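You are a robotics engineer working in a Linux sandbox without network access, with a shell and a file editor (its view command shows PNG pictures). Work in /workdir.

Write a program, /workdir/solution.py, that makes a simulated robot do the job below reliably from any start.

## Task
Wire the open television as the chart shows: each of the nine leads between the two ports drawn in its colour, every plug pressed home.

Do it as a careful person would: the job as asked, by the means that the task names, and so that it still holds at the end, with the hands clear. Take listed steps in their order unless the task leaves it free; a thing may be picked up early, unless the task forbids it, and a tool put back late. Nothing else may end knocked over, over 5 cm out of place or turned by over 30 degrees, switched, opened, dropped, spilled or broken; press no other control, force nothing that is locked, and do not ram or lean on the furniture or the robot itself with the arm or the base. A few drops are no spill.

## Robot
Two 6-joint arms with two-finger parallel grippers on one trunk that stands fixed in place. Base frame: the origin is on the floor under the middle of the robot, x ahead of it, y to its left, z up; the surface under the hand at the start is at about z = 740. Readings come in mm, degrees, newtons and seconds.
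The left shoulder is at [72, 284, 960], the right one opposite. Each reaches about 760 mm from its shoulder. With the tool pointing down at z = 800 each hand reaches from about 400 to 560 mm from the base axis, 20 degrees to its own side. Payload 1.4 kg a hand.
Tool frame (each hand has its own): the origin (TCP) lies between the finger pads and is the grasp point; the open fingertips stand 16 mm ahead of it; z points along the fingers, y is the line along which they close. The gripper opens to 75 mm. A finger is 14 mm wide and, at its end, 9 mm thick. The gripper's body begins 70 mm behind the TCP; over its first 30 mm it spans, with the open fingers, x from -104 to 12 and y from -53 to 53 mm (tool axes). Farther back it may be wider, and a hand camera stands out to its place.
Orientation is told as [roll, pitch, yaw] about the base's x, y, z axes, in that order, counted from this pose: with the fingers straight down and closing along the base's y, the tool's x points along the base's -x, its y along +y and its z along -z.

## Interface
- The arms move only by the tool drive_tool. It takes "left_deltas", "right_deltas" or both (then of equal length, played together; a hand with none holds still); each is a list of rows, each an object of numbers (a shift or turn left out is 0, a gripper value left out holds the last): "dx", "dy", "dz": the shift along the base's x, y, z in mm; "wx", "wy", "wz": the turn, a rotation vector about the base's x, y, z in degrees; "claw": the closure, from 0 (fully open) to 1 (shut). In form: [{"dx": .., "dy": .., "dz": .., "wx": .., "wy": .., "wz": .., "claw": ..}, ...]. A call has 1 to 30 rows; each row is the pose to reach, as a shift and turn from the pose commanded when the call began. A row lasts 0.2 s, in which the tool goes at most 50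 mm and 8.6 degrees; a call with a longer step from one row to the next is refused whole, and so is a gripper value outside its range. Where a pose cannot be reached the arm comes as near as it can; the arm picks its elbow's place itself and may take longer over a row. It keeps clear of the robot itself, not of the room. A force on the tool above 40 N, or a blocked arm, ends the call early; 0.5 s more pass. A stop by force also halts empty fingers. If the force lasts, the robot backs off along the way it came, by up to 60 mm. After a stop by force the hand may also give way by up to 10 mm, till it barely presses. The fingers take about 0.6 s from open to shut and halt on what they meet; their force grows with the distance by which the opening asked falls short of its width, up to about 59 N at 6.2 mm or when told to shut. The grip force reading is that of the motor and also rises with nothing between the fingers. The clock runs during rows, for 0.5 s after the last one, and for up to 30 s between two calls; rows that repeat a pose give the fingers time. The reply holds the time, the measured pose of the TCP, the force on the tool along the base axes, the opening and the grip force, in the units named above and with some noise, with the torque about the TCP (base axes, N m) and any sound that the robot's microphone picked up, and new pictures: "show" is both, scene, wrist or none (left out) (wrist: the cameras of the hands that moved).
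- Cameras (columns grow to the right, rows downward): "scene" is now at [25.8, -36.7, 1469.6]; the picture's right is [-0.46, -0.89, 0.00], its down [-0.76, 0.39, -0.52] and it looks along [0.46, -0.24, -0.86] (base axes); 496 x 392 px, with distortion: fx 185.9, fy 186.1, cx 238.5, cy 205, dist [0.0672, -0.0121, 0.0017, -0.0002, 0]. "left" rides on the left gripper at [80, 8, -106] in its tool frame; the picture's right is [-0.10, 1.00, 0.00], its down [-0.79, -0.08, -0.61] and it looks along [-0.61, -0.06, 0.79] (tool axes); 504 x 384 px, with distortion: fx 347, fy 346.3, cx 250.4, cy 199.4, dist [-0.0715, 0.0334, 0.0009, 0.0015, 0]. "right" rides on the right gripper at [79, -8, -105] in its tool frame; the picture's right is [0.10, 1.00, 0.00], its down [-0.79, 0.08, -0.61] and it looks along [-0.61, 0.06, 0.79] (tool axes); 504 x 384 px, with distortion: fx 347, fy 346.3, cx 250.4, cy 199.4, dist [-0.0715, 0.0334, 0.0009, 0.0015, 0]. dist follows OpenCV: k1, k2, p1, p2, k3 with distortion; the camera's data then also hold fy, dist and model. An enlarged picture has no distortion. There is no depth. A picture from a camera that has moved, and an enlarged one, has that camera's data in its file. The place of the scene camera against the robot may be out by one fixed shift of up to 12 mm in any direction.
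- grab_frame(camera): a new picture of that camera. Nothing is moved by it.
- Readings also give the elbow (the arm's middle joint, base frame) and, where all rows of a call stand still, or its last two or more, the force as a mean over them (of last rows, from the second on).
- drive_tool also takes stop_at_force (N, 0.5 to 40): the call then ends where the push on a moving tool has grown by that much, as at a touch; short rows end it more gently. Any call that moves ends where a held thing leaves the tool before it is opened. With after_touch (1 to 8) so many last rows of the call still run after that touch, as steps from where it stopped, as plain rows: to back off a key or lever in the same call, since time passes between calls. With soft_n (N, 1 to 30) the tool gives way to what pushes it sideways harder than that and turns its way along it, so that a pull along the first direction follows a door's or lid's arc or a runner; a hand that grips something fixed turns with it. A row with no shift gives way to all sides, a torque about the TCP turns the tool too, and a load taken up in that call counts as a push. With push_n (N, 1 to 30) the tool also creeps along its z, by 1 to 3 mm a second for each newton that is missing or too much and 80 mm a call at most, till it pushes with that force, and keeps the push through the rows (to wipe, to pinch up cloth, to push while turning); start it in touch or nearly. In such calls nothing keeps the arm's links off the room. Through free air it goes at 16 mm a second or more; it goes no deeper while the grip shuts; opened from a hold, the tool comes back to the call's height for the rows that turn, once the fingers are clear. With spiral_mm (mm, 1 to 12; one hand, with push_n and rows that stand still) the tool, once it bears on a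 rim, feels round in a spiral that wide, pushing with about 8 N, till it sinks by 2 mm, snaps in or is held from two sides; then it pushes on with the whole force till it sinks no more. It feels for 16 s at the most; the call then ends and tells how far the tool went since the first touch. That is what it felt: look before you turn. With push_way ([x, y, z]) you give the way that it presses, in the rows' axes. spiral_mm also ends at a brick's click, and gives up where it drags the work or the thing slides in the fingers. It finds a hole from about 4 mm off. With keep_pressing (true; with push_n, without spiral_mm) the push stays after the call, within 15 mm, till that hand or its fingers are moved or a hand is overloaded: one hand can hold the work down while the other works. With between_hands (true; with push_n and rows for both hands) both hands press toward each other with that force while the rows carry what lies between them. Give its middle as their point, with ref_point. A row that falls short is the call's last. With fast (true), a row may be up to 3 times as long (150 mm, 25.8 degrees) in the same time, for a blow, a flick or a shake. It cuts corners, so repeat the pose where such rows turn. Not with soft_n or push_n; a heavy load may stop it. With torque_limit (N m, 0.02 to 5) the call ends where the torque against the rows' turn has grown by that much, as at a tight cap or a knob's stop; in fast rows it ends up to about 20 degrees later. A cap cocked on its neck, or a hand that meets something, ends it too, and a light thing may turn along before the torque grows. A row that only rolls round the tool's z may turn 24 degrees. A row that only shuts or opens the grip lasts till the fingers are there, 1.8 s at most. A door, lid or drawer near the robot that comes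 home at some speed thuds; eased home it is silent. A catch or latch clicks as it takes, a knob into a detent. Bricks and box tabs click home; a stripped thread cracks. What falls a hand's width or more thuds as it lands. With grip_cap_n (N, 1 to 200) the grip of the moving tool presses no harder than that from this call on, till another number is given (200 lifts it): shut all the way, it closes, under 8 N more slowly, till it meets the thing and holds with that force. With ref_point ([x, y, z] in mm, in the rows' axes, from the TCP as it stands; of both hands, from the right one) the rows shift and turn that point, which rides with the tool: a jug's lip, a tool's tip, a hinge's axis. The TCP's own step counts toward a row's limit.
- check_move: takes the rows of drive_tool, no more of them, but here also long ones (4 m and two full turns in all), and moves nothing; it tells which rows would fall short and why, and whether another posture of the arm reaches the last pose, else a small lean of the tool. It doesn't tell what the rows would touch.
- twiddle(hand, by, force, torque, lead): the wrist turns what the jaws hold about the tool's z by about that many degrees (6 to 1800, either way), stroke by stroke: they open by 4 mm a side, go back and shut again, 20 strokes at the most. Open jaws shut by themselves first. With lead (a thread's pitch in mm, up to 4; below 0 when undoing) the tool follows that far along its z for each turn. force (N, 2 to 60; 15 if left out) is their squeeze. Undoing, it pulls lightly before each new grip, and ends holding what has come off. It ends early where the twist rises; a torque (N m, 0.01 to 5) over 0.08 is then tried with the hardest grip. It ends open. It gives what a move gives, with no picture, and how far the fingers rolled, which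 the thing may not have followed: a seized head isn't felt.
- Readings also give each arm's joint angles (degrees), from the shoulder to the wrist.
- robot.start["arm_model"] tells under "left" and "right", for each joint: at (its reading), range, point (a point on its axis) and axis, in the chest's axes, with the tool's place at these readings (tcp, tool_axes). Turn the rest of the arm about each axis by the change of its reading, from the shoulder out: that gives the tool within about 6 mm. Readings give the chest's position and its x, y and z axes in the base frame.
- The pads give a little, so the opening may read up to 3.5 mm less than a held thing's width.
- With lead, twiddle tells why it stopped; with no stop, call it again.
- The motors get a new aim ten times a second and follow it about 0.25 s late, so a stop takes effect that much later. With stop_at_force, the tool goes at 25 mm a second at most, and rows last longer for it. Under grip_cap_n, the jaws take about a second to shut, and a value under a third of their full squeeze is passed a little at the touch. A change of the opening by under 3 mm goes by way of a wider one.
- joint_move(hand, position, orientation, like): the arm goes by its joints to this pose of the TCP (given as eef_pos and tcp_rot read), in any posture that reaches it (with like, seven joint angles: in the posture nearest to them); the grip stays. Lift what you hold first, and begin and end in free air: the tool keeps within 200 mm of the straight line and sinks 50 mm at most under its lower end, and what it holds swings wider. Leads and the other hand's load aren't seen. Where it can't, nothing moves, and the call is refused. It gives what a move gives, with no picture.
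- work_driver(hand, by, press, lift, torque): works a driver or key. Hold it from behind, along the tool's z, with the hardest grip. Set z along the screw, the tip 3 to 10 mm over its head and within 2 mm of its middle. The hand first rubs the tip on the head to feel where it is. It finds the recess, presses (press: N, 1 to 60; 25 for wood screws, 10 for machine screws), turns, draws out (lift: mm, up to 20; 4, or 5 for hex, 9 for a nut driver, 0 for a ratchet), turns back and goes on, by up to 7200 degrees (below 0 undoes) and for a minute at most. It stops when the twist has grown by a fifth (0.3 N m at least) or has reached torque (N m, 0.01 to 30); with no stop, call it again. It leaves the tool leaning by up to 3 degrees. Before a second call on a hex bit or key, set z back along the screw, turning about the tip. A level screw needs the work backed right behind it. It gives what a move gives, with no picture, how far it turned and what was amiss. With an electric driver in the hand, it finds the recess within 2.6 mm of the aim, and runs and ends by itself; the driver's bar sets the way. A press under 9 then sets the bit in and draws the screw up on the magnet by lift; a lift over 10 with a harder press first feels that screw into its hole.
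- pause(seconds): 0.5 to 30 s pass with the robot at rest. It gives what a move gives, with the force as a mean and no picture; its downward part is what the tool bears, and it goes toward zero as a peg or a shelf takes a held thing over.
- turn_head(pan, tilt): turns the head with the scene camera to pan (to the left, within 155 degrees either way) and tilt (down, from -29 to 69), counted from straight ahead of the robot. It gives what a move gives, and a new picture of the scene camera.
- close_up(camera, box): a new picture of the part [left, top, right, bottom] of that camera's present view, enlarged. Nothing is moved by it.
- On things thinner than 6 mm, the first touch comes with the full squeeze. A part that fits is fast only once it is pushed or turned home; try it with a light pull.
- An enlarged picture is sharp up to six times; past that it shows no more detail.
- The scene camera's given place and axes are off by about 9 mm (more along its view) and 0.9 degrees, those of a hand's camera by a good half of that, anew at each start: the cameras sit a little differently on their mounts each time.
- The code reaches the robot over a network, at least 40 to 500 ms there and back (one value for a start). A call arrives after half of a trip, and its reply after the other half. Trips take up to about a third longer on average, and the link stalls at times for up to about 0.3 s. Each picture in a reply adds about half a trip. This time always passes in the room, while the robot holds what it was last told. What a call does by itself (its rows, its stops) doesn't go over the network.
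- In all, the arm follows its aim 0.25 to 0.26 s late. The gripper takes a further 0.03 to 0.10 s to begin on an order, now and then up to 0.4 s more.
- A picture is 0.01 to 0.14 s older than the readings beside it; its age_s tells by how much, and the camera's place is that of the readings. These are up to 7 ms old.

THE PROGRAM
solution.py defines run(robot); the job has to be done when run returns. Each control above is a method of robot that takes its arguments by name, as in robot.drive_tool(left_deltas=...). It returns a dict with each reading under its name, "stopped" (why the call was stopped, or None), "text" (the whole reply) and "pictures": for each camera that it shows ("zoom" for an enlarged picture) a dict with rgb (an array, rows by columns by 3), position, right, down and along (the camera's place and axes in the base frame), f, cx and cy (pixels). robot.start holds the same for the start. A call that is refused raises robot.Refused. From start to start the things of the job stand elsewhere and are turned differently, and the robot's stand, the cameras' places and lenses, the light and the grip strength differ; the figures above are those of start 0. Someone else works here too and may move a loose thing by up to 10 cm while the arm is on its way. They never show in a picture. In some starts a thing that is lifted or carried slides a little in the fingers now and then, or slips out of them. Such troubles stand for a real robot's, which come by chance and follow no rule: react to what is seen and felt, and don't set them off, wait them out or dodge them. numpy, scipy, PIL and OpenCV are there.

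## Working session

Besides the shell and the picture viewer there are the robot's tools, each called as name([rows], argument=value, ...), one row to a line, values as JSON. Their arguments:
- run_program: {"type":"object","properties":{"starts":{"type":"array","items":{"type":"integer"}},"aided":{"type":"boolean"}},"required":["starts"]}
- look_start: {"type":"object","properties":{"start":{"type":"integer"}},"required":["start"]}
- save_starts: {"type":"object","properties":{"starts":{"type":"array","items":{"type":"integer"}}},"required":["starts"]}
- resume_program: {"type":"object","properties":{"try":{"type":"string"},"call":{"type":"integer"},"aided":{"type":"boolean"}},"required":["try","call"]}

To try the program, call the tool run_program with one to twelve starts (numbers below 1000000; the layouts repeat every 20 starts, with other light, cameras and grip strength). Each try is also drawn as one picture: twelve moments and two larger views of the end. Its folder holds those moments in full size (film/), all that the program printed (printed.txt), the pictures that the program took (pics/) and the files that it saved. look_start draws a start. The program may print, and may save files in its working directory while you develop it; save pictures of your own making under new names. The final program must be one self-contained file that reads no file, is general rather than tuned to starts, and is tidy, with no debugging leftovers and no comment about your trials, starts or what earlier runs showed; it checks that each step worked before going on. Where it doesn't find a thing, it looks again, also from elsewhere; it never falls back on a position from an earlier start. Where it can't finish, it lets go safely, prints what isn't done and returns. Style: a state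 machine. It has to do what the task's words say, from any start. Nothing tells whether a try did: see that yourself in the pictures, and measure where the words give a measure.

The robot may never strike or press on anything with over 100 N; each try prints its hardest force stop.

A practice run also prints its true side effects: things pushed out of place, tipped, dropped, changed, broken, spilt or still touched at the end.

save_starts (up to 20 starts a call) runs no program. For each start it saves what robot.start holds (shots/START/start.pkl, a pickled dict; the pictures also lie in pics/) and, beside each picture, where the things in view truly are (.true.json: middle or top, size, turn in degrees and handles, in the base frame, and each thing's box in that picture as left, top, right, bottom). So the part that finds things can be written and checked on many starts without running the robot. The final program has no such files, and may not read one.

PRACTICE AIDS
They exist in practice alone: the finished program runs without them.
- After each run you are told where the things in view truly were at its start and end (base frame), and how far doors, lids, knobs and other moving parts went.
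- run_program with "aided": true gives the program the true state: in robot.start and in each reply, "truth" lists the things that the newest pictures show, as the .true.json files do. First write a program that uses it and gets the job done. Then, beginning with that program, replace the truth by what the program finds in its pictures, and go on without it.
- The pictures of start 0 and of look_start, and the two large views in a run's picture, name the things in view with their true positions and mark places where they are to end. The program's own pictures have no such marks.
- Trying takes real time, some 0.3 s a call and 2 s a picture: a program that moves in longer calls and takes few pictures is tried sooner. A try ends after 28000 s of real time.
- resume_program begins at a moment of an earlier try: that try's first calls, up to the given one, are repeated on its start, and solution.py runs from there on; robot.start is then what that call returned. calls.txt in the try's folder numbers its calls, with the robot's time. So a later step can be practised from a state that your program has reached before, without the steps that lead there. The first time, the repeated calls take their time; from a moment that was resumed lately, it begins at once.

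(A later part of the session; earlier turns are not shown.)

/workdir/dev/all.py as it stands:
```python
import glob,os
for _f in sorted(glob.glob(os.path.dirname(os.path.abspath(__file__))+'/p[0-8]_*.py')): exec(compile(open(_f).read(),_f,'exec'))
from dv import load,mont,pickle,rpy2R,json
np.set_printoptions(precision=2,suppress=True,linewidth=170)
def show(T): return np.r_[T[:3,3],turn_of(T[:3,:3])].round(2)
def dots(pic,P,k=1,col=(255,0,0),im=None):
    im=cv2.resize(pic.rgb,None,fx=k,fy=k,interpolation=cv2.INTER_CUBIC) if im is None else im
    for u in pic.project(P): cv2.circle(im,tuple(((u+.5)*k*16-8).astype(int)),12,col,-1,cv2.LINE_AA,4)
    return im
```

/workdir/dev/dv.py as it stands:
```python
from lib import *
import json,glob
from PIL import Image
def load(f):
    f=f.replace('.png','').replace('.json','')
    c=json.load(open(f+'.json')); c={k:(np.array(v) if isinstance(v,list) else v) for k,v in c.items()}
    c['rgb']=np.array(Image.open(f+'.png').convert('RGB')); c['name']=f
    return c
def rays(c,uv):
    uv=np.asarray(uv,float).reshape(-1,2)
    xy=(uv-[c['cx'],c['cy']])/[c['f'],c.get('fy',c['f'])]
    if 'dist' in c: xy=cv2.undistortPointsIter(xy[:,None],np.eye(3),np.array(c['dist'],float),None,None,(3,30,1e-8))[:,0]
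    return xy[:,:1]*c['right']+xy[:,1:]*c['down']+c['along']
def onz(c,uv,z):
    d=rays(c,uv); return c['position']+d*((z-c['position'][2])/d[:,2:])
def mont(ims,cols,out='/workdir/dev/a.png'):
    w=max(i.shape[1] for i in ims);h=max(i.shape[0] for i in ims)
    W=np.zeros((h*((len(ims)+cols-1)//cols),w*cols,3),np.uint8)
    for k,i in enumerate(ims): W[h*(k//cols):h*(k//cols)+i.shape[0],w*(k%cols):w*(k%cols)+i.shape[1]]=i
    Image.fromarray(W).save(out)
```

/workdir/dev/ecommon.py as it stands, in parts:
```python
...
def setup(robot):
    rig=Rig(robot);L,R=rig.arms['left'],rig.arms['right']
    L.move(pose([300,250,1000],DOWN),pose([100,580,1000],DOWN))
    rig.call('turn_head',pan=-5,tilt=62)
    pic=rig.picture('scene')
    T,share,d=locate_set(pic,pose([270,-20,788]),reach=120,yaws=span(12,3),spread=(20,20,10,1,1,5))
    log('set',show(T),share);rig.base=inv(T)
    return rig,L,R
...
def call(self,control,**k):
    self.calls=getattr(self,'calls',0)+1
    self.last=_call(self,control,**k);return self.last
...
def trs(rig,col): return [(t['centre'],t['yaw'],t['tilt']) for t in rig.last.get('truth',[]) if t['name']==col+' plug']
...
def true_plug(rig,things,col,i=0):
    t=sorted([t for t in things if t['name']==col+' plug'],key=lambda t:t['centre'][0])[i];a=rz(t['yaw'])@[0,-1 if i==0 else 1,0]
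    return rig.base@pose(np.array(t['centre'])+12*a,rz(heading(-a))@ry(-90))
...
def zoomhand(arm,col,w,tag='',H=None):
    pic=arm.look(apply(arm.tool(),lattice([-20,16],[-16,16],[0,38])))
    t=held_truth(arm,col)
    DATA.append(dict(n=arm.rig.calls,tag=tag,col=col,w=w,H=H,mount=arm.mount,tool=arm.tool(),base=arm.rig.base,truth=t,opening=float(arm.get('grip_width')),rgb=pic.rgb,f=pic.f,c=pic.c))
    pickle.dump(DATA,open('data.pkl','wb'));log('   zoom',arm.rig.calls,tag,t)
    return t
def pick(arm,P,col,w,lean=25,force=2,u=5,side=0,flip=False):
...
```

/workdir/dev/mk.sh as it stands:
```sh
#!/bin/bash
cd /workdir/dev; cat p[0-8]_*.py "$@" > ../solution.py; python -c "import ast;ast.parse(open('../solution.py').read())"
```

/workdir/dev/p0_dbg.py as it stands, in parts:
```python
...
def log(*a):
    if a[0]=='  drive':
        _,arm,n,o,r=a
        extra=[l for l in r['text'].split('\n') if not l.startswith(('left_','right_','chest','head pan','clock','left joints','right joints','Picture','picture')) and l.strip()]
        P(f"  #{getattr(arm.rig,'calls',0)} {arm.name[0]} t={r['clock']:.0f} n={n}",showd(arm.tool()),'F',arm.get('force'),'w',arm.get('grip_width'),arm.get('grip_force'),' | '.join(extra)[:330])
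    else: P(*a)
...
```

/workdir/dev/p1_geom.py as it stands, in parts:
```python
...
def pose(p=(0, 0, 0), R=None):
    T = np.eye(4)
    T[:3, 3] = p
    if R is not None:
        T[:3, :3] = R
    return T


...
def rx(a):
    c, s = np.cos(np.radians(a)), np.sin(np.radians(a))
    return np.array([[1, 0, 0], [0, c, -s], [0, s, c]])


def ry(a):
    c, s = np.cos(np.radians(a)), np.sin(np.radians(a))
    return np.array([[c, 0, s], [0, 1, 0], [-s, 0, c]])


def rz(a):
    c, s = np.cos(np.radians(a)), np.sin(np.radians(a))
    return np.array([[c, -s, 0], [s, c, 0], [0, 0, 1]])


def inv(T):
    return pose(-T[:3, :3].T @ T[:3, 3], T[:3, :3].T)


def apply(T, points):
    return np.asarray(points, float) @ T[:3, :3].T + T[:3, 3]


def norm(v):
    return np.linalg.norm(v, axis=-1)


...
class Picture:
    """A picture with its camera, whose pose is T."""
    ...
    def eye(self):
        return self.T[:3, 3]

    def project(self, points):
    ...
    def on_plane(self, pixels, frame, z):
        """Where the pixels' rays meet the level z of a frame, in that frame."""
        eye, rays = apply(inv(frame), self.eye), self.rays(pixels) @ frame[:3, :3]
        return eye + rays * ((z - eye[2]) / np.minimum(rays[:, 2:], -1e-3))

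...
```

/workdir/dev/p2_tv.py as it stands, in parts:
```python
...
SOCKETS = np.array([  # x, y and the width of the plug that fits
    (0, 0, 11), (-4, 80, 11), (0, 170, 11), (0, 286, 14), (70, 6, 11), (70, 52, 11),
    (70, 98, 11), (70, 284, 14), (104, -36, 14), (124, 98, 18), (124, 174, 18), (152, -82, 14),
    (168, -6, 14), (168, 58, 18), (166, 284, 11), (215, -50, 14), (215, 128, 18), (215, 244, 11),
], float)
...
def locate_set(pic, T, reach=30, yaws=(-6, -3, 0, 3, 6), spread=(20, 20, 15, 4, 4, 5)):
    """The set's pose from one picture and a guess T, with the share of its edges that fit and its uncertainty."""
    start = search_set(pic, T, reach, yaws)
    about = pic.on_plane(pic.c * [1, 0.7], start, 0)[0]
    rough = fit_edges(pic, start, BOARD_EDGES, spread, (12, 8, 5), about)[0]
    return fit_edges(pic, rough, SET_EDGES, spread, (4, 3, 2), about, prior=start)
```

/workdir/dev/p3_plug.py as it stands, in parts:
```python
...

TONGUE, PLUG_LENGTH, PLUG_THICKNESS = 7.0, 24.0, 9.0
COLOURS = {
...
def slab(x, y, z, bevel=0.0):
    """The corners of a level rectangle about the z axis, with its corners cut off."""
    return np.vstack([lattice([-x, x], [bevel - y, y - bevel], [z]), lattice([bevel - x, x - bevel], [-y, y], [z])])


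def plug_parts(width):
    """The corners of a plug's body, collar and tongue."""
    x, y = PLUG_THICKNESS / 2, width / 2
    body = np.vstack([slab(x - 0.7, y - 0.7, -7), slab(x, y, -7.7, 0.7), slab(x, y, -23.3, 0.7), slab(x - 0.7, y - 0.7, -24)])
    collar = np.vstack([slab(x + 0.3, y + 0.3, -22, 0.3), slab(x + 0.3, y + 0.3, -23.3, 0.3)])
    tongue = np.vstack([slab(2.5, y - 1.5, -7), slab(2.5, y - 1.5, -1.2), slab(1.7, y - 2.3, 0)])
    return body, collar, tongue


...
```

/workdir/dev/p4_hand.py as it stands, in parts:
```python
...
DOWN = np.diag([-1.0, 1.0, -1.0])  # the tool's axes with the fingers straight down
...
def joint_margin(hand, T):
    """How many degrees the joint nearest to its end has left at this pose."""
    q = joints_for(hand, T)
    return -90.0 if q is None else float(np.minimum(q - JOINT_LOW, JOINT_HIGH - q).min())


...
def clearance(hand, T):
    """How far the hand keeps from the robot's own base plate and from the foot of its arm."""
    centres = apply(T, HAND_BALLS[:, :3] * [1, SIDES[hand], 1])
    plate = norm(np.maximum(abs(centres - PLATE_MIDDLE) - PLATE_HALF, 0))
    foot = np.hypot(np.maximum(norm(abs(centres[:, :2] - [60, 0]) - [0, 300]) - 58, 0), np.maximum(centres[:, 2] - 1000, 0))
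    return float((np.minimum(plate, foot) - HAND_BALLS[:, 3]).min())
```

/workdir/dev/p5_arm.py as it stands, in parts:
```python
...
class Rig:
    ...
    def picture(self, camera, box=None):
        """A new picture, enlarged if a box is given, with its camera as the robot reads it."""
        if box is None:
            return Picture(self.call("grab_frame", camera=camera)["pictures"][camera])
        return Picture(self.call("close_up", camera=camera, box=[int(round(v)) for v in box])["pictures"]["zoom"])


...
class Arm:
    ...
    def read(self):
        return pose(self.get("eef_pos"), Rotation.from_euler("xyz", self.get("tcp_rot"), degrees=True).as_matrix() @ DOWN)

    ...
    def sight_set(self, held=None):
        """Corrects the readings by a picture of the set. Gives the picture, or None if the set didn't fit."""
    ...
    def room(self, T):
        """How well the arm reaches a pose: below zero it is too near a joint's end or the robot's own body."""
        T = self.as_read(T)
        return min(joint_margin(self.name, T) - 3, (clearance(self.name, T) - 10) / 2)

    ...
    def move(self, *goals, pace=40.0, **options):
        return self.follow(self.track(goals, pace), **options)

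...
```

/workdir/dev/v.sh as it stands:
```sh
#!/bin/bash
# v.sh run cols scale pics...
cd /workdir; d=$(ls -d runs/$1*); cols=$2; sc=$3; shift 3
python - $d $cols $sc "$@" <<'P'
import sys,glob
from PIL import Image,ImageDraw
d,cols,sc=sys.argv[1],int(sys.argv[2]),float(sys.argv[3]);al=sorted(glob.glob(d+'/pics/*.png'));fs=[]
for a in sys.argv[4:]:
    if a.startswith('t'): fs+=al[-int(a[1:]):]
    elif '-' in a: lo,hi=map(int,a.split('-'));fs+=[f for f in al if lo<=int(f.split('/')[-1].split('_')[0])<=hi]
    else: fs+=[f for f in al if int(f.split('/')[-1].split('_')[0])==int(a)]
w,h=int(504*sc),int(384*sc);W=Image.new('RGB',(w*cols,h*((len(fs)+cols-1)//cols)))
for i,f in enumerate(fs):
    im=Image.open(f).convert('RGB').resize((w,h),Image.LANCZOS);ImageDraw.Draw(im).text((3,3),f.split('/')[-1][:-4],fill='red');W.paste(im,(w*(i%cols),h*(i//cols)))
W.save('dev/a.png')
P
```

View /workdir/runs/021_start11/film.png

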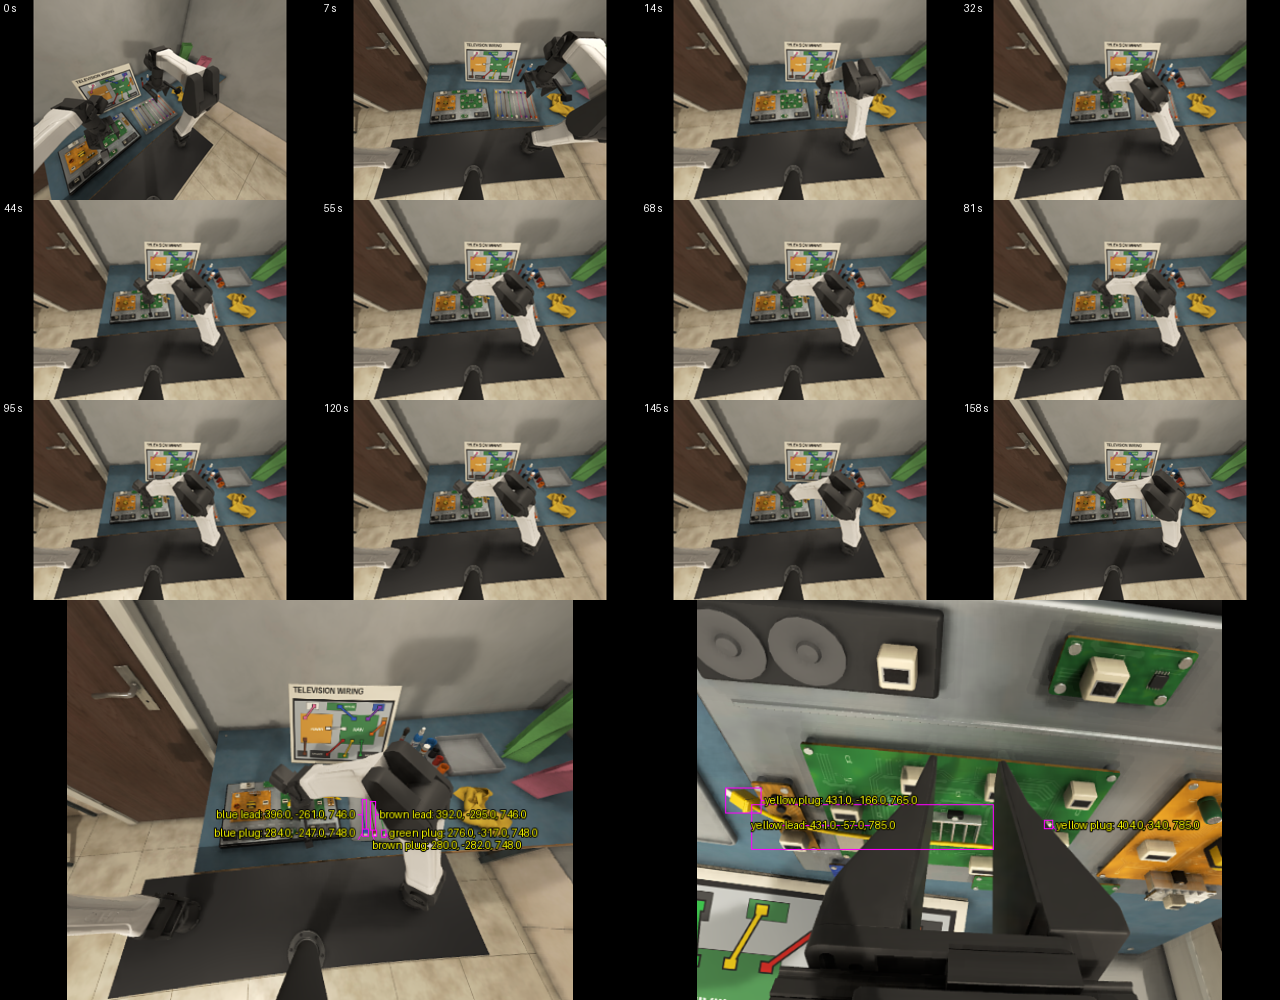

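```bash
cd /workdir/dev; python - <<'E'
import re
s=open('p3_plug.py').read()
s=s.replace("TONGUE, PLUG_LENGTH, PLUG_THICKNESS = 7.0, 24.0, 9.0","TONGUE, PLUG_LENGTH, PLUG_THICKNESS = 7.5, 24.2, 9.0")
a=s.index("    body = np.vstack([slab(x - 0.7");b=s.index("    return body, collar, tongue")
s=s[:a]+"""    body = np.vstack([slab(x - 0.8, y - 0.8, -7.5), slab(x, y, -8.3, 0.8), slab(x, y, -23.4, 0.8), slab(x - 0.8, y - 0.8, -24.2)])
    collar = np.vstack([slab(x + 0.35, y + 0.35, -21.8, 0.3), slab(x + 0.35, y + 0.35, -23.6, 0.3)])
    tongue = np.vstack([slab(2.32, y - 1.28, -7.5), slab(2.32, y - 1.28, -1.35), slab(1.47, y - 2.13, 0)])
"""+s[b:]
open('p3_plug.py','w').write(s)
E
cat > e19.py <<'E'
def both(rig,col):
    return [(np.round(apply(rig.base,c)),y,t) for c,y,t in trs(rig,col)]
def run(robot):
    rig,L,R=setup(robot);things=robot.start['truth']
    R.move(pose([100,0,110],DOWN));R.sight_set()
    col,w='yellow',11
    H=pick(R,true_plug(rig,things,col),col,w,25,2,u=7,side=-2)
    V=pose([90,215,150],rx(-55)@rz(90)@DOWN);log('room',L.room(V))
    L.move(pose([50,320,200],DOWN),V)
    def view(tag):
        rig.call('pause',seconds=2)
        rig.picture('left');log(tag,'L',both(rig,col))
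        rig.picture('scene',(150,90,350,248));log(tag,'S',both(rig,col))
    R.move(pose([70,-140,120],ry(0)@DOWN),pose([100,-140,210],ry(-15)@DOWN),pace=20)
    for lean in (-15,10):
        G=pose([70,-20,200],ry(lean)@DOWN);log('room',R.room(G));R.move(G,pace=20);view('lean %d'%lean)
    zoomhand(R,col,w,'high',H)
    for p in ([70,-20,120],[30,-20,60],[60,-20,25],[110,-20,25]):
        R.move(pose(p,ry(-15)@DOWN),pace=10);view(str(p))
    R.move(pose([80,-20,200],ry(-15)@DOWN),pace=20)
    R.move(pose([35,-20,200],rz(-60)@ry(-15)@DOWN),pace=20);view('yaw')
    R.move(pose([35,-20,140],rz(-60)@ry(-15)@DOWN),pose([35,20,70],rz(-60)@ry(-15)@DOWN),pose([35,60,25],rz(-60)@ry(-15)@DOWN),pace=10);view('yaw low')
    R.move(pose([80,52,25],ry(-15)@DOWN),pace=10);view('yaw back')
E
./mk.sh ecommon.py e19.py
```

```text
(no output)
```

run_program(starts=[0], aided=true)

```text
start 0: the program ran to its end; ended at 85 s after 54 calls; force stops 0; side effects: tw yellow a is still touched; picture: runs/027_start0/film.png
truly, at the start (base frame, mm): yellow lead middle [388.0, -165.0, 746.0]; yellow plug middle [275.0, -165.0, 748.0], turned -90.0 degrees; yellow plug middle [501.0, -165.0, 748.0], turned -90.0 degrees; blue lead middle [388.0, -200.0, 746.0]; blue plug middle [275.0, -200.0, 748.0], turned -90.0 degrees; blue plug middle [501.0, -200.0, 748.0], turned -90.0 degrees; brown lead middle [388.0, -235.0, 746.0]; brown plug middle [275.0, -235.0, 748.0], turned -90.0 degrees; brown plug middle [501.0, -235.0, 748.0], turned -90.0 degrees; green lead middle [388.0, -270.0, 746.0]; green plug middle [275.0, -270.0, 748.0], turned -90.0 degrees; green plug middle [501.0, -270.0, 748.0], turned -90.0 degrees; white lead middle [388.0, -305.0,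 746.0]; white plug middle [275.0, -305.0, 748.0], turned -90.0 degrees; white plug middle [501.0, -305.0, 748.0], turned -90.0 degrees; pink lead middle [388.0, -340.0, 746.0]
truly, at the end (base frame, mm): yellow lead middle [370.0, -29.0, 787.0]; yellow plug middle [316.0, 34.0, 792.0], turned -88.0 degrees; yellow plug middle [327.0, -87.0, 776.0], turned 175.0 degrees; blue lead middle [388.0, -200.0, 746.0]; blue plug middle [275.0, -200.0, 748.0], turned -90.0 degrees; brown plug middle [275.0, -235.0, 748.0], turned -90.0 degrees; open television middle [356.0, 98.0, 766.0], turned -89.0 degrees; lead tray middle [388.0, -305.0, 744.0], turned -90.0 degrees; wiring chart middle [696.0, -186.0, 873.0], turned -90.0 degrees
```

```bash
cd /workdir/dev; grep -v "^  #" ../runs/027*/log.txt | sed 's/array//g' | cut -c1-220; ./v.sh 027 5 0.75 18-54
```

```text
set [232.7  -9.  803.5   0.4   0.5   1.4] 0.6139313796429935
sight [ 21.9  11.6 -13.6  -2.5   1.3   0.4] 0.94 [0.2 0.1 0.3 0.1 0.2 0.1]
plug [   3.4 -146.7  -39.4] 179.53517570343016 0.9
plug [   4.6 -145.6  -40.4] -179.75996455570748 0.92
floor by touch -42.71241122243075 by sight -44.263287146021696
H [15.5  0.  21.9  0.  64.6  0. ]
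   zoom 13 picked ([275.0, -165.0, 748.0], -90.0, 90)
room 22.094775197826863
room 13.256755461194004
lean -15 L [(([ 93., -32., 166.]), -89.0, 59), (([172., -53.,  -6.]), -97.0, 7)]
lean -15 S [(([ 93., -32., 166.]), -89.0, 59), (([172., -53.,  -6.]), -97.0, 7)]
room -14.29359449390168
lean 10 L [(([ 88., -28., 164.]), -88.0, 72), (([174., -53.,  -6.]), -96.0, 8)]
lean 10 S [(([ 88., -28., 164.]), -88.0, 72), (([174., -53.,  -6.]), -96.0, 8)]
   zoom 25 high ([323.0, -36.0, 967.0], -88.0, 72)
[70, -20, 120] L [(([ 91., -34.,  81.]), -88.0, 59), (([185., -55., -10.]), -87.0, 64)]
[70, -20, 120] S [(([ 91., -34.,  81.]), -88.0, 59), (([185., -55., -10.]), -87.0, 64)]
[30, -20, 60] L [(([ 49., -35.,  22.]), -88.0, 59), (([184., -55.,  -9.]), -87.0, 52)]
[30, -20, 60] S [(([ 49., -35.,  22.]), -88.0, 59), (([184., -55.,  -9.]), -87.0, 52)]
[60, -20, 25] L [(([ 77., -34., -13.]), -88.0, 59), (([188., -55., -14.]), -85.0, 90)]
[60, -20, 25] S [(([ 77., -34., -13.]), -88.0, 59), (([188., -55., -14.]), -85.0, 90)]
[110, -20, 25] L [(([130., -32., -11.]), -88.0, 58), (([193., -55., -18.]), -86.0, 98)]
[110, -20, 25] S [(([130., -32., -11.]), -88.0, 58), (([193., -55., -18.]), -86.0, 98)]
yaw L [(([ 56., -32., 159.]), -149.0, 59), (([ 86., -81.,  -3.]), -143.0, 33)]
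yaw S [(([ 56., -32., 159.]), -149.0, 59), (([ 86., -81.,  -3.]), -143.0, 33)]
yaw low L [(([ 55.,  41., -13.]), -149.0, 58), (([ 94., -82., -25.]), -104.0, 90)]
yaw low S [(([ 55.,  41., -13.]), -149.0, 58), (([ 94., -82., -25.]), -104.0, 90)]
yaw back L [(([ 84.,  41., -12.]), -88.0, 70), (([ 93., -80., -26.]), 175.0, 86)]
yaw back S [(([ 84.,  41., -11.]), -88.0, 70), (([ 93., -80., -26.]), 175.0, 86)]
```

View /workdir/dev/a.png

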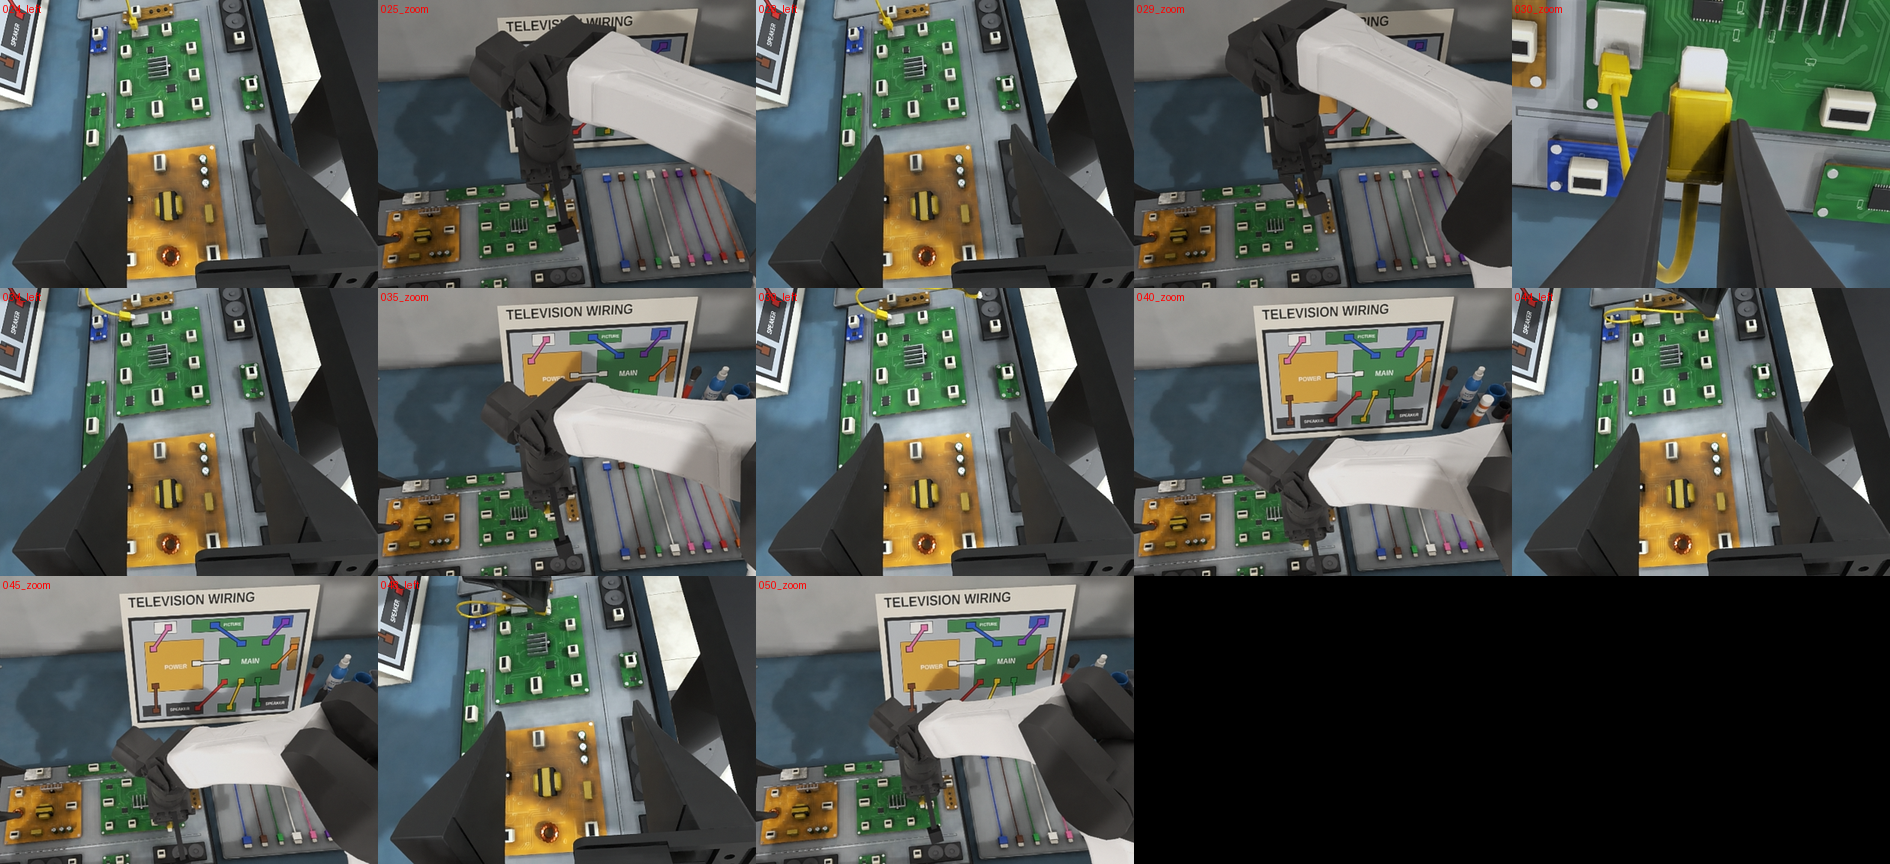

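```bash
cd /workdir/runs; for d in 018* 021* 025* 027*; do echo $d $(stat -c %y $d/solution.py | cut -c12-19) $(ls -tr $d/pics | head -1 | xargs -I{} stat -c %y $d/pics/{} | cut -c12-19) $(ls -t $d/pics | head -1 | xargs -I{} stat -c %y $d/pics/{} | cut -c12-19) $(stat -c %y $d/film.png | cut -c12-19) $(ls $d/pics/*.png | wc -l) $(wc -l < $d/calls.txt); tail -1 $d/calls.txt | cut -c1-100; done; ls -l --time-style=full-iso 027*/pics/*.png | awk '{print substr($7,1,10),$9}' | sed 's/027_start0.pics.//' | tr '\n' ' '; head -30 027*/calls.txt | cut -c1-100
```

```text
018_start0 09:17:58 00:00:00 00:00:00 00:00:00 18 42
42 42.5 s drive_tool
018_start2 09:17:59 00:00:00 00:00:00 00:00:00 18 42
42 42.8 s drive_tool
018_start3 09:17:58 00:00:00 00:00:00 00:00:00 18 42
42 41.4 s drive_tool
021_start11 09:35:38 00:00:00 00:00:00 00:00:00 54 117
117 157.4 s grab_frame
025_start0 10:11:27 00:00:00 00:00:00 00:00:00 61 155
155 194.3 s close_up
027_start0 10:30:28 00:00:00 00:00:00 00:00:00 28 54
54 84.7 s close_up
00:00:00.0 000_left.png 00:00:00.0 000_right.png 00:00:00.0 000_scene.png 00:00:00.0 003_scene.png 00:00:00.0 004_scene.png 00:00:00.0 006_right.png 00:00:00.0 009_zoom.png 00:00:00.0 011_zoom.png 00:00:00.0 016_zoom.png 00:00:00.0 024_left.png 00:00:00.0 025_zoom.png 00:00:00.0 028_left.png 00:00:00.0 029_zoom.png 00:00:00.0 030_zoom.png 00:00:00.0 034_left.png 00:00:00.0 035_zoom.png 00:00:00.0 039_left.png 00:00:00.0 040_zoom.png 00:00:00.0 044_left.png 00:00:00.0 045_zoom.png 00:00:00.0 048_left.png 00:00:00.0 050_zoom.png 00:00:00.0 055_left.png 00:00:00.0 056_zoom.png 00:00:00.0 060_left.png 00:00:00.0 061_zoom.png 00:00:00.0 065_left.png 00:00:00.0 066_zoom.png 1 5.7 s drive_tool
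2 7.1 s turn_head
3 7.4 s grab_frame
4 10.4 s drive_tool
5 10.5 s grab_frame
6 12.9 s drive_tool
7 13.1 s close_up
8 16.6 s drive_tool
9 16.7 s close_up
10 20.0 s drive_tool
11 21.5 s drive_tool
12 22.7 s drive_tool
13 22.8 s close_up
14 24.0 s drive_tool
15 29.6 s drive_tool
16 32.5 s drive_tool
17 34.5 s drive_tool
18 37.2 s pause
19 37.3 s grab_frame
20 37.5 s close_up
21 38.9 s drive_tool
22 41.5 s pause
23 41.7 s grab_frame
24 41.9 s close_up
25 42.1 s close_up
26 44.6 s drive_tool
27 47.3 s pause
28 47.4 s grab_frame
29 47.6 s close_up
30 50.0 s drive_tool
```

```bash
cd /workdir/runs; for d in 018* 019* 020* 021* 022* 023* 024* 025* 026* 027*; do echo $d birth $(stat -c %w $d | cut -c12-19) sol $(stat -c %y $d/solution.py | cut -c12-19) dir $(stat -c %y $d | cut -c12-19) film $(stat -c %w $d/film.png | cut -c12-19) $(stat -c %z $d/film.png | cut -c12-19) pics $(ls $d/pics/*.png | wc -l) $(tail -1 $d/calls.txt); done
```

```text
018_start0 birth 09:17:58 sol 09:17:58 dir 09:19:09 film 09:19:09 09:19:09 pics 18 42 42.5 s drive_tool
018_start2 birth 09:17:59 sol 09:17:59 dir 09:19:09 film 09:19:09 09:19:09 pics 18 42 42.8 s drive_tool
018_start3 birth 09:17:58 sol 09:17:58 dir 09:19:09 film 09:19:09 09:19:09 pics 18 42 41.4 s drive_tool
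019_start0 birth 09:21:29 sol 09:21:29 dir 09:23:46 film 09:23:46 09:23:46 pics 32 63 71.2 s grab_frame
020_start11 birth 09:27:42 sol 09:27:42 dir 09:32:59 film 09:32:59 09:32:59 pics 54 116 198.9 s grab_frame
021_start11 birth 09:35:38 sol 09:35:38 dir 09:43:09 film 09:43:09 09:43:09 pics 54 117 157.4 s grab_frame
022_start11 birth 09:46:09 sol 09:46:09 dir 09:51:50 film 09:51:50 09:51:50 pics 3 200 288.2 s drive_tool
023_start11 birth 09:56:27 sol 09:56:27 dir 10:00:14 film 10:00:14 10:00:14 pics 3 242 91.9 s check_move
024_start11 birth 10:03:47 sol 10:03:47 dir 10:09:42 film 10:09:42 10:09:42 pics 50 119 180.1 s drive_tool
025_start0 birth 10:11:27 sol 10:11:27 dir 10:18:25 film 10:18:25 10:18:25 pics 61 155 194.3 s close_up
026_start0 birth 10:21:15 sol 10:21:15 dir 10:22:29 film 10:22:29 10:22:29 pics 16 25 44.9 s close_up
027_start0 birth 10:30:28 sol 10:30:28 dir 10:33:38 film 10:33:38 10:33:38 pics 28 54 84.7 s close_up
```

```bash
cd /workdir/dev; cat > reg.py <<'E'
from all import *
import glob
fs=[f for f in sorted(glob.glob('../runs/0[0-2]*/pics/*_left.png')+glob.glob('../runs/0[0-2]*/pics/*_right.png')) if 'start0' in f]
print(len(fs));V=[];seen=[]
for f in fs:
    pic=Picture(load(f))
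    if any(norm(pic.eye-e)<35 for e in seen): continue
    G=pose([252,-19,789]);c=pic.on_plane(pic.c*[1,.6],G,0)[0]
    if not(-30<c[0]<230 and -90<c[1]<320): continue
    seen.append(pic.eye.copy())
    pic.mask[215:]=1
    T,sh,d=locate_set(pic,G,40)
    if sh>0.72:
        pic.T=inv(T)@pic.T;V.append((f,pic.T));print(f[8:],round(sh,2),pic.eye,c[:2])
pickle.dump(V,open('reg.pkl','wb'))
E
python reg.py
```

```text
137
003_start0/pics/000_left.png 0.96 [-62.56   3.75 289.43] [ 68.95 -23.01]
006_start0/pics/020_left.png 0.98 [-29.66  10.1  200.98] [ 61.54 -12.54]
006_start0/pics/022_left.png 0.96 [ 67.34   0.76 186.99] [164.56 -24.36]
006_start0/pics/024_left.png 0.99 [ 69.12 140.7  211.53] [152.27 128.27]
006_start0/pics/027_left.png 0.97 [-30.25 143.95 204.79] [ 56.04 123.64]
006_start0/pics/029_left.png 0.91 [-32.79 263.32 201.75] [ 56.35 245.43]
006_start0/pics/031_left.png 0.98 [ 68.14 264.3  204.02] [160.4  247.11]
006_start0/pics/034_left.png 0.89 [  1.18 269.83 130.88] [ 53.67 253.84]
006_start0/pics/037_left.png 0.99 [ -3.25  50.35 134.41] [58.48 29.31]
011_start0/pics/010_right.png 0.98 [ 39.86 -60.79 245.84] [ 60.38 -43.34]
011_start0/pics/020_right.png 0.95 [ 17.31  34.76 246.69] [83.75 49.23]
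011_start0/pics/031_right.png 0.93 [ 26.1  -12.76 166.06] [ 4.48 -1.87]
012_start0/pics/006_right.png 0.89 [  0.29  -6.72 246.12] [108.66  15.67]
012_start0/pics/020_right.png 0.85 [-25.81  -7.11 150.24] [103.67   4.09]
016_start0/pics/023_right.png 0.8 [-43.69   0.48 108.9 ] [90.76 11.22]
017_start0/pics/063_right.png 0.78 [-106.11   40.79  124.64] [21.57 49.27]
018_start0/pics/010_right.png 0.79 [-58.42 -26.28  85.3 ] [ 64.2  -15.93]
018_start0/pics/027_right.png 0.89 [  2.93 -26.1  122.53] [ 65.82 -17.15]
018_start0/pics/034_right.png 0.93 [ 43.4  -24.88 143.37] [ 69.54 -17.03]
019_start0/pics/022_right.png 0.86 [-34.34  45.54 116.78] [85.85 56.17]
025_start0/pics/061_right.png 0.89 [ 75.71  44.88 153.54] [189.02  57.57]
025_start0/pics/111_right.png 0.77 [ 22.76 -47.4  168.48] [121.01 -38.15]
027_start0/pics/024_left.png 0.91 [ 60.89 264.59 302.75] [72.81 99.74]
```

```bash
cd /workdir/dev; cat > boxes.py <<'E'
from all import *
V=dict(pickle.load(open('reg.pkl','rb')))
B=eval(open('boxes.txt').read())
ims=[]
for k in ('006_start0/pics/034_left','006_start0/pics/031_left','006_start0/pics/027_left','006_start0/pics/020_left','006_start0/pics/022_left','012_start0/pics/020_right'):
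    f='../runs/'+k+'.png';pic=Picture(load(f));pic.T=V[f];s=1.25 if 0 else 1.9
    im=cv2.resize(pic.rgb,None,fx=s,fy=s,interpolation=cv2.INTER_CUBIC)
    for x0,x1,y0,y1,z in B:
        uv=(pic.project([(x0,y0,z),(x1,y0,z),(x1,y1,z),(x0,y1,z)])+.5)*s
        cv2.polylines(im,[(uv*16-8).astype(np.int32)],True,(255,0,255),1,cv2.LINE_AA,4)
    ims.append(im[:int(250*s)])
mont(ims,2)
E
cat > boxes.txt <<'E'
[(104,137,15,48,3),(165,178,197,238,12),(102,137,210,245,10),(110,132,273,295,-3),(64,76,172,213,6),(65,77,234,252,0),(135,161,-50,-30,-4),(-25,237,-100,330,-12)]
E
python boxes.py
```

```text
(no output)
```

View /workdir/dev/a.png

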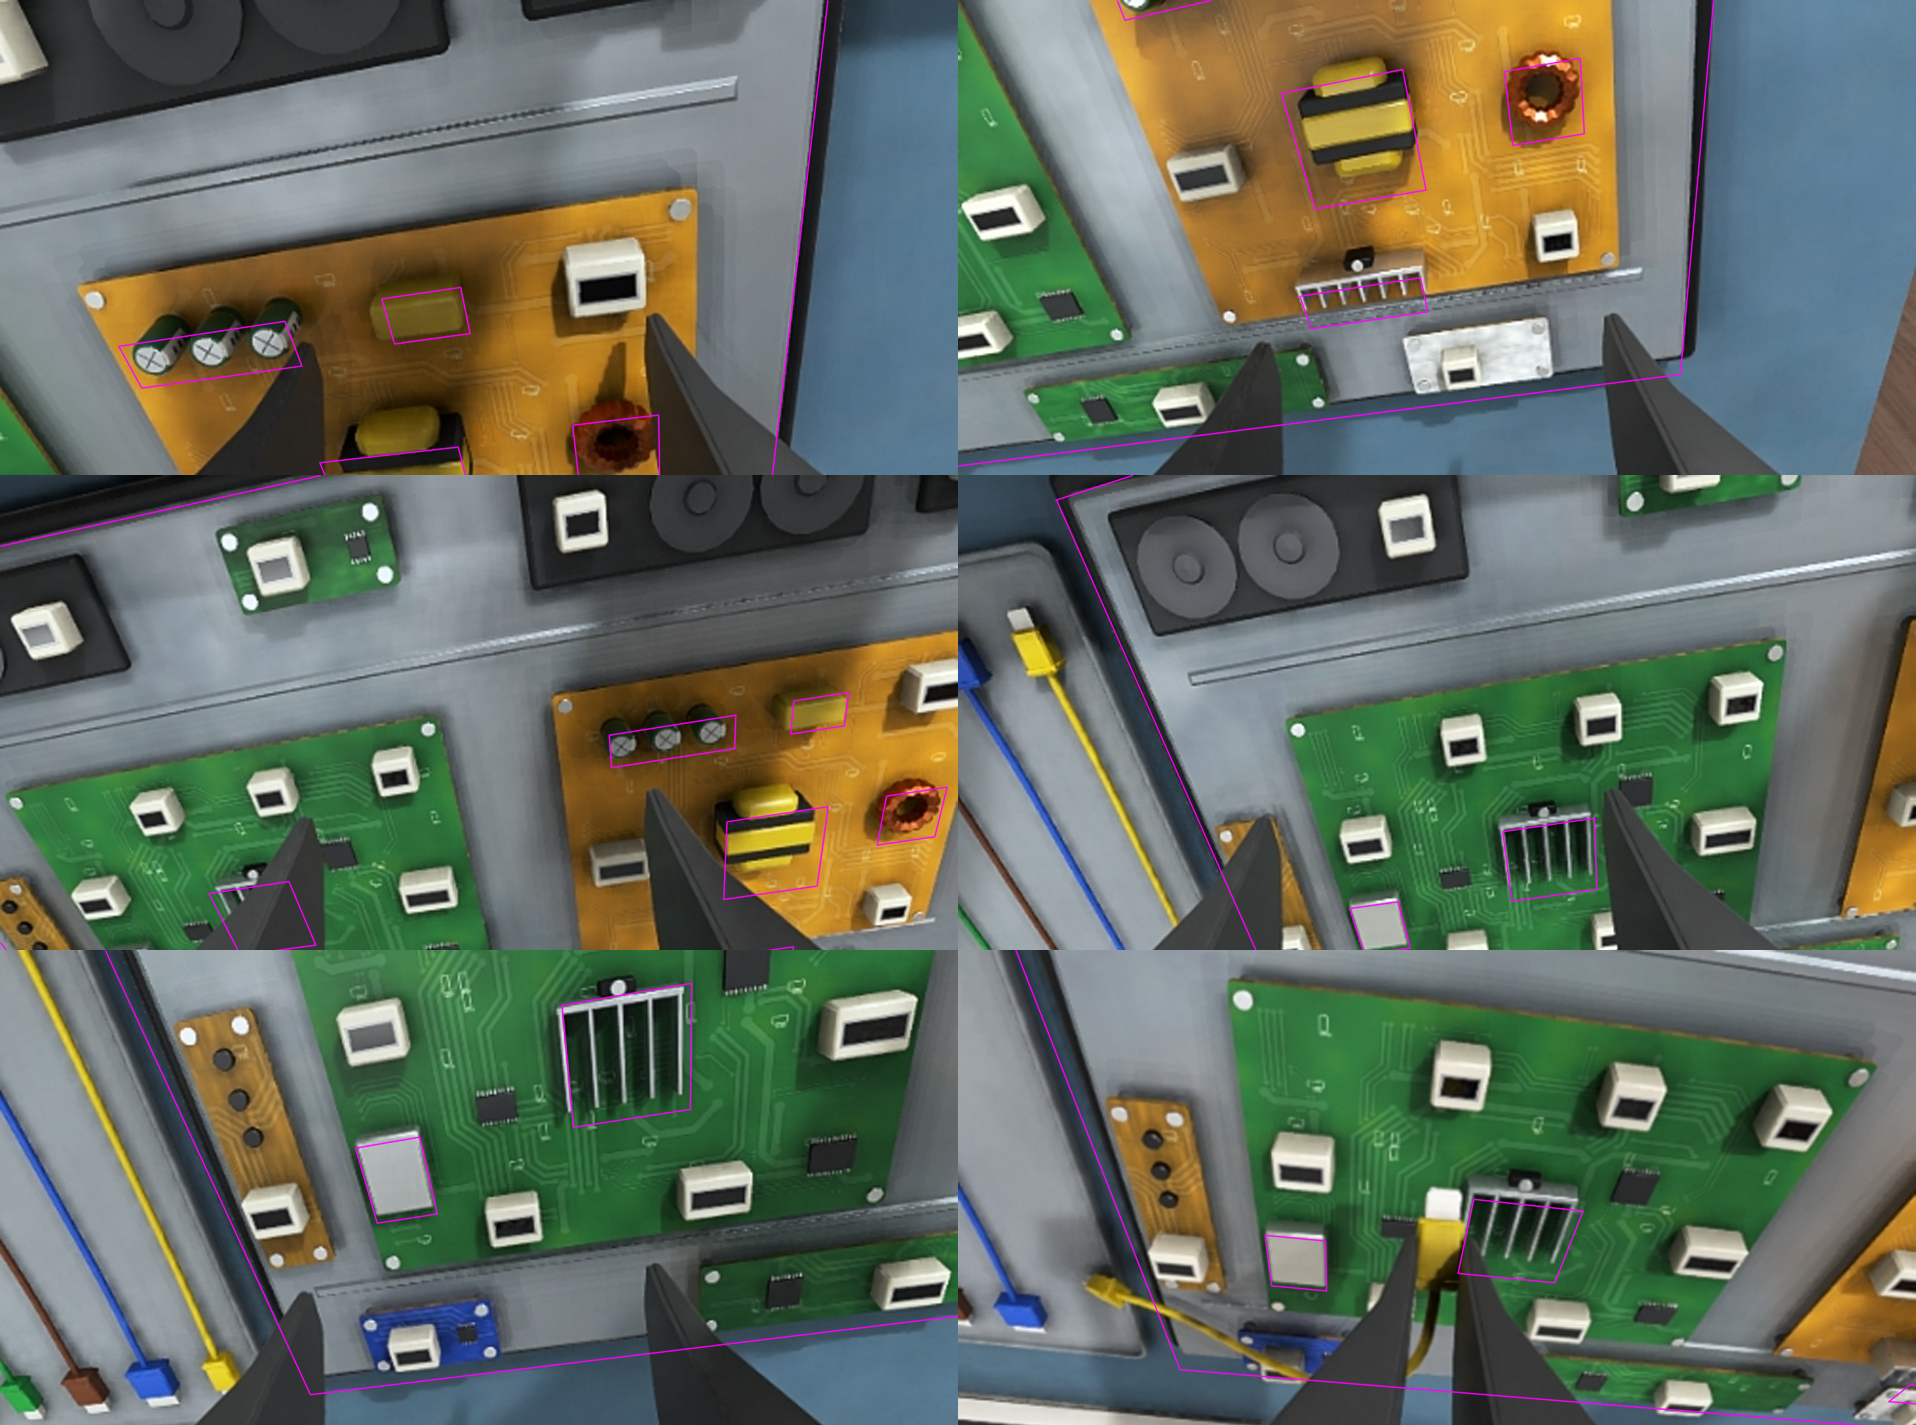

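```bash
cd /workdir/dev; cat > reach.py <<'E'
from all import *
L=pickle.load(open('layouts.pkl','rb'))
def room(h,T): return min(joint_margin(h,T)-5,(clearance(h,T)-10)/2)
def rng(h,base,S):
    ok=[l for l in range(-40,31,5) if all(room(h,base@pose([S[0],S[1],z],ry(l)@DOWN)@pose([1.5,0,-12.3]))>0 for z in (9,35))]
    return f"{ok[0]:3d}:{ok[-1]:3d}" if ok else "   -   "
print('    ',' '.join(f"{int(x):3d},{int(y):3d}" for x,y,w in SOCKETS))
for k in (0,2,9,11,13,19,1,8,15,16):
    for h in ('right','left'): print(f"{k:2d}",h[0],' '.join(rng(h,L[k][0],S) for S in SOCKETS))
E
python reach.py
```

```text
       0,  0  -4, 80   0,170   0,286  70,  6  70, 52  70, 98  70,284 104,-36 124, 98 124,174 152,-82 168, -6 168, 58 166,284 215,-50 215,128 215,244
 0 r -20: 30 -20: 25 -20:  5    -    -35: 20 -30: 15 -30:  5    -    -40: 15 -40: -5 -40:-20 -40: 10 -40:  0 -40: -5    -    -40: -5 -40:-30    -   
 0 l -20: 30 -20: 30 -20: 30 -10: 30 -30: 15 -30: 20 -30: 25 -25: 30 -40:  0 -40: 15 -40: 20 -40:-20 -40: -5 -40:  5 -40: 20 -40:-25 -40:  5 -40: 10
 2 r -30: 20 -30: 10 -25: -5    -    -40: 10 -40:  0 -40: -5    -    -40:  5 -40:-15 -40:-35 -40:  0 -40:-10 -40:-20    -    -40:-15 -40:-40    -   
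 2 l -30: 15 -25: 25 -25: 30 -25: 30 -40:  0 -40: 10 -40: 15 -40: 25 -40:-15 -40:  5 -40: 10 -40:-35 -40:-20 -40:-10 -40:  5 -40:-40 -40:-10 -40: -5
 9 r -20: 30 -15: 30 -20: 15    -    -20: 30 -20: 25 -20: 20    -    -25: 30 -30: 10 -35:-10 -40: 25 -40: 15 -40:  5    -    -40: 10 -40:-15    -   
 9 l -20: 30 -15: 30 -20: 30  10: 30 -20: 25 -20: 30 -20: 30 -20: 30 -25: 10 -30: 25 -35: 25 -40:-10 -40:  5 -40: 10 -40: 25 -40:-15 -40: 10 -40: 15
11 r -20: 30 -20: 20 -20:  0    -    -40: 15 -40: 10 -40:  5    -    -40: 15 -40: -5 -40:-25 -40: 10 -40:  0 -40:-10    -    -40: -5 -40:-35    -   
11 l -20: 15 -20: 25 -20: 30 -20: 30 -40:  5 -40: 10 -40: 15 -40: 25 -40:-10 -40:  5 -40: 10 -40:-30 -40:-15 -40: -5 -40: 10 -40:-35 -40:-10 -40:  0
13 r -10: 30 -15: 30 -20: 10    -    -20: 30 -20: 25 -20: 20    -    -20: 30 -35:  5 -40:-20 -40: 25 -40: 15 -40:  5    -    -40: 10 -40:-20    -   
13 l -10: 30 -15: 30 -20: 30   0: 30 -20: 25 -20: 30 -20: 30 -25: 30 -25: 15 -40: 20 -40: 25 -40: -5 -40:  5 -40: 10 -40: 20 -40:-10 -40: 10 -40: 10
19 r -20: 25 -20: 10    -       -    -25: 10 -20:  0 -20:-15    -    -40: 10 -40:-25    -    -40: 10 -40: -5 -40:-20    -    -40:-10    -       -   
19 l -20: 30 -20: 30  -5: 30   0: 30 -25: 30 -20: 30 -20: 30 -20: 30 -40: 20 -40: 25 -40: 30 -40:  5 -40: 10 -40: 15 -40: 20 -40:  0 -40: 10 -40: 15
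 1 r    -       -       -       -       -       -       -       -       -       -       -       -       -       -       -       -       -       -   
 1 l -20: 30    -       -       -    -25: 30 -20: 30  15: 30 -10: 30 -40: 30 -20: 30 -20: 30 -40: 30 -40: 30 -40: 30 -40: 30 -40: 20 -30: 25 -40: 25
 8 r    -       -       -       -       -       -       -       -       -       -       -       -       -       -       -       -       -       -   
 8 l -20: 30  30: 30    -       -    -40: 30 -25: 30 -20: 30 -20: 30 -40: 30 -25: 30 -20: 30 -40: 20 -40: 25 -40: 25 -40: 25 -40: 15 -40: 20 -40: 20
15 r -40:-40    -       -       -       -       -       -       -       -       -       -       -       -       -       -       -       -       -   
15 l -30: 30 -15: 30    -     10: 30 -40: 30 -40: 30 -25: 30 -25: 30 -40: 30 -40: 30 -20: 30 -40: 15 -40: 20 -40: 20 -40: 20 -40: 10 -40: 15 -40: 15
16 r    -       -       -       -       -       -       -       -       -       -       -       -       -       -       -       -       -       -   
16 l    -       -       -      0: 30  -5: 30    -       -    -30: 30 -20: 30 -10: 30 -10: 30 -40: 30 -35: 30 -20: 30 -40: 30 -40: 25 -20: 30 -40: 25
```

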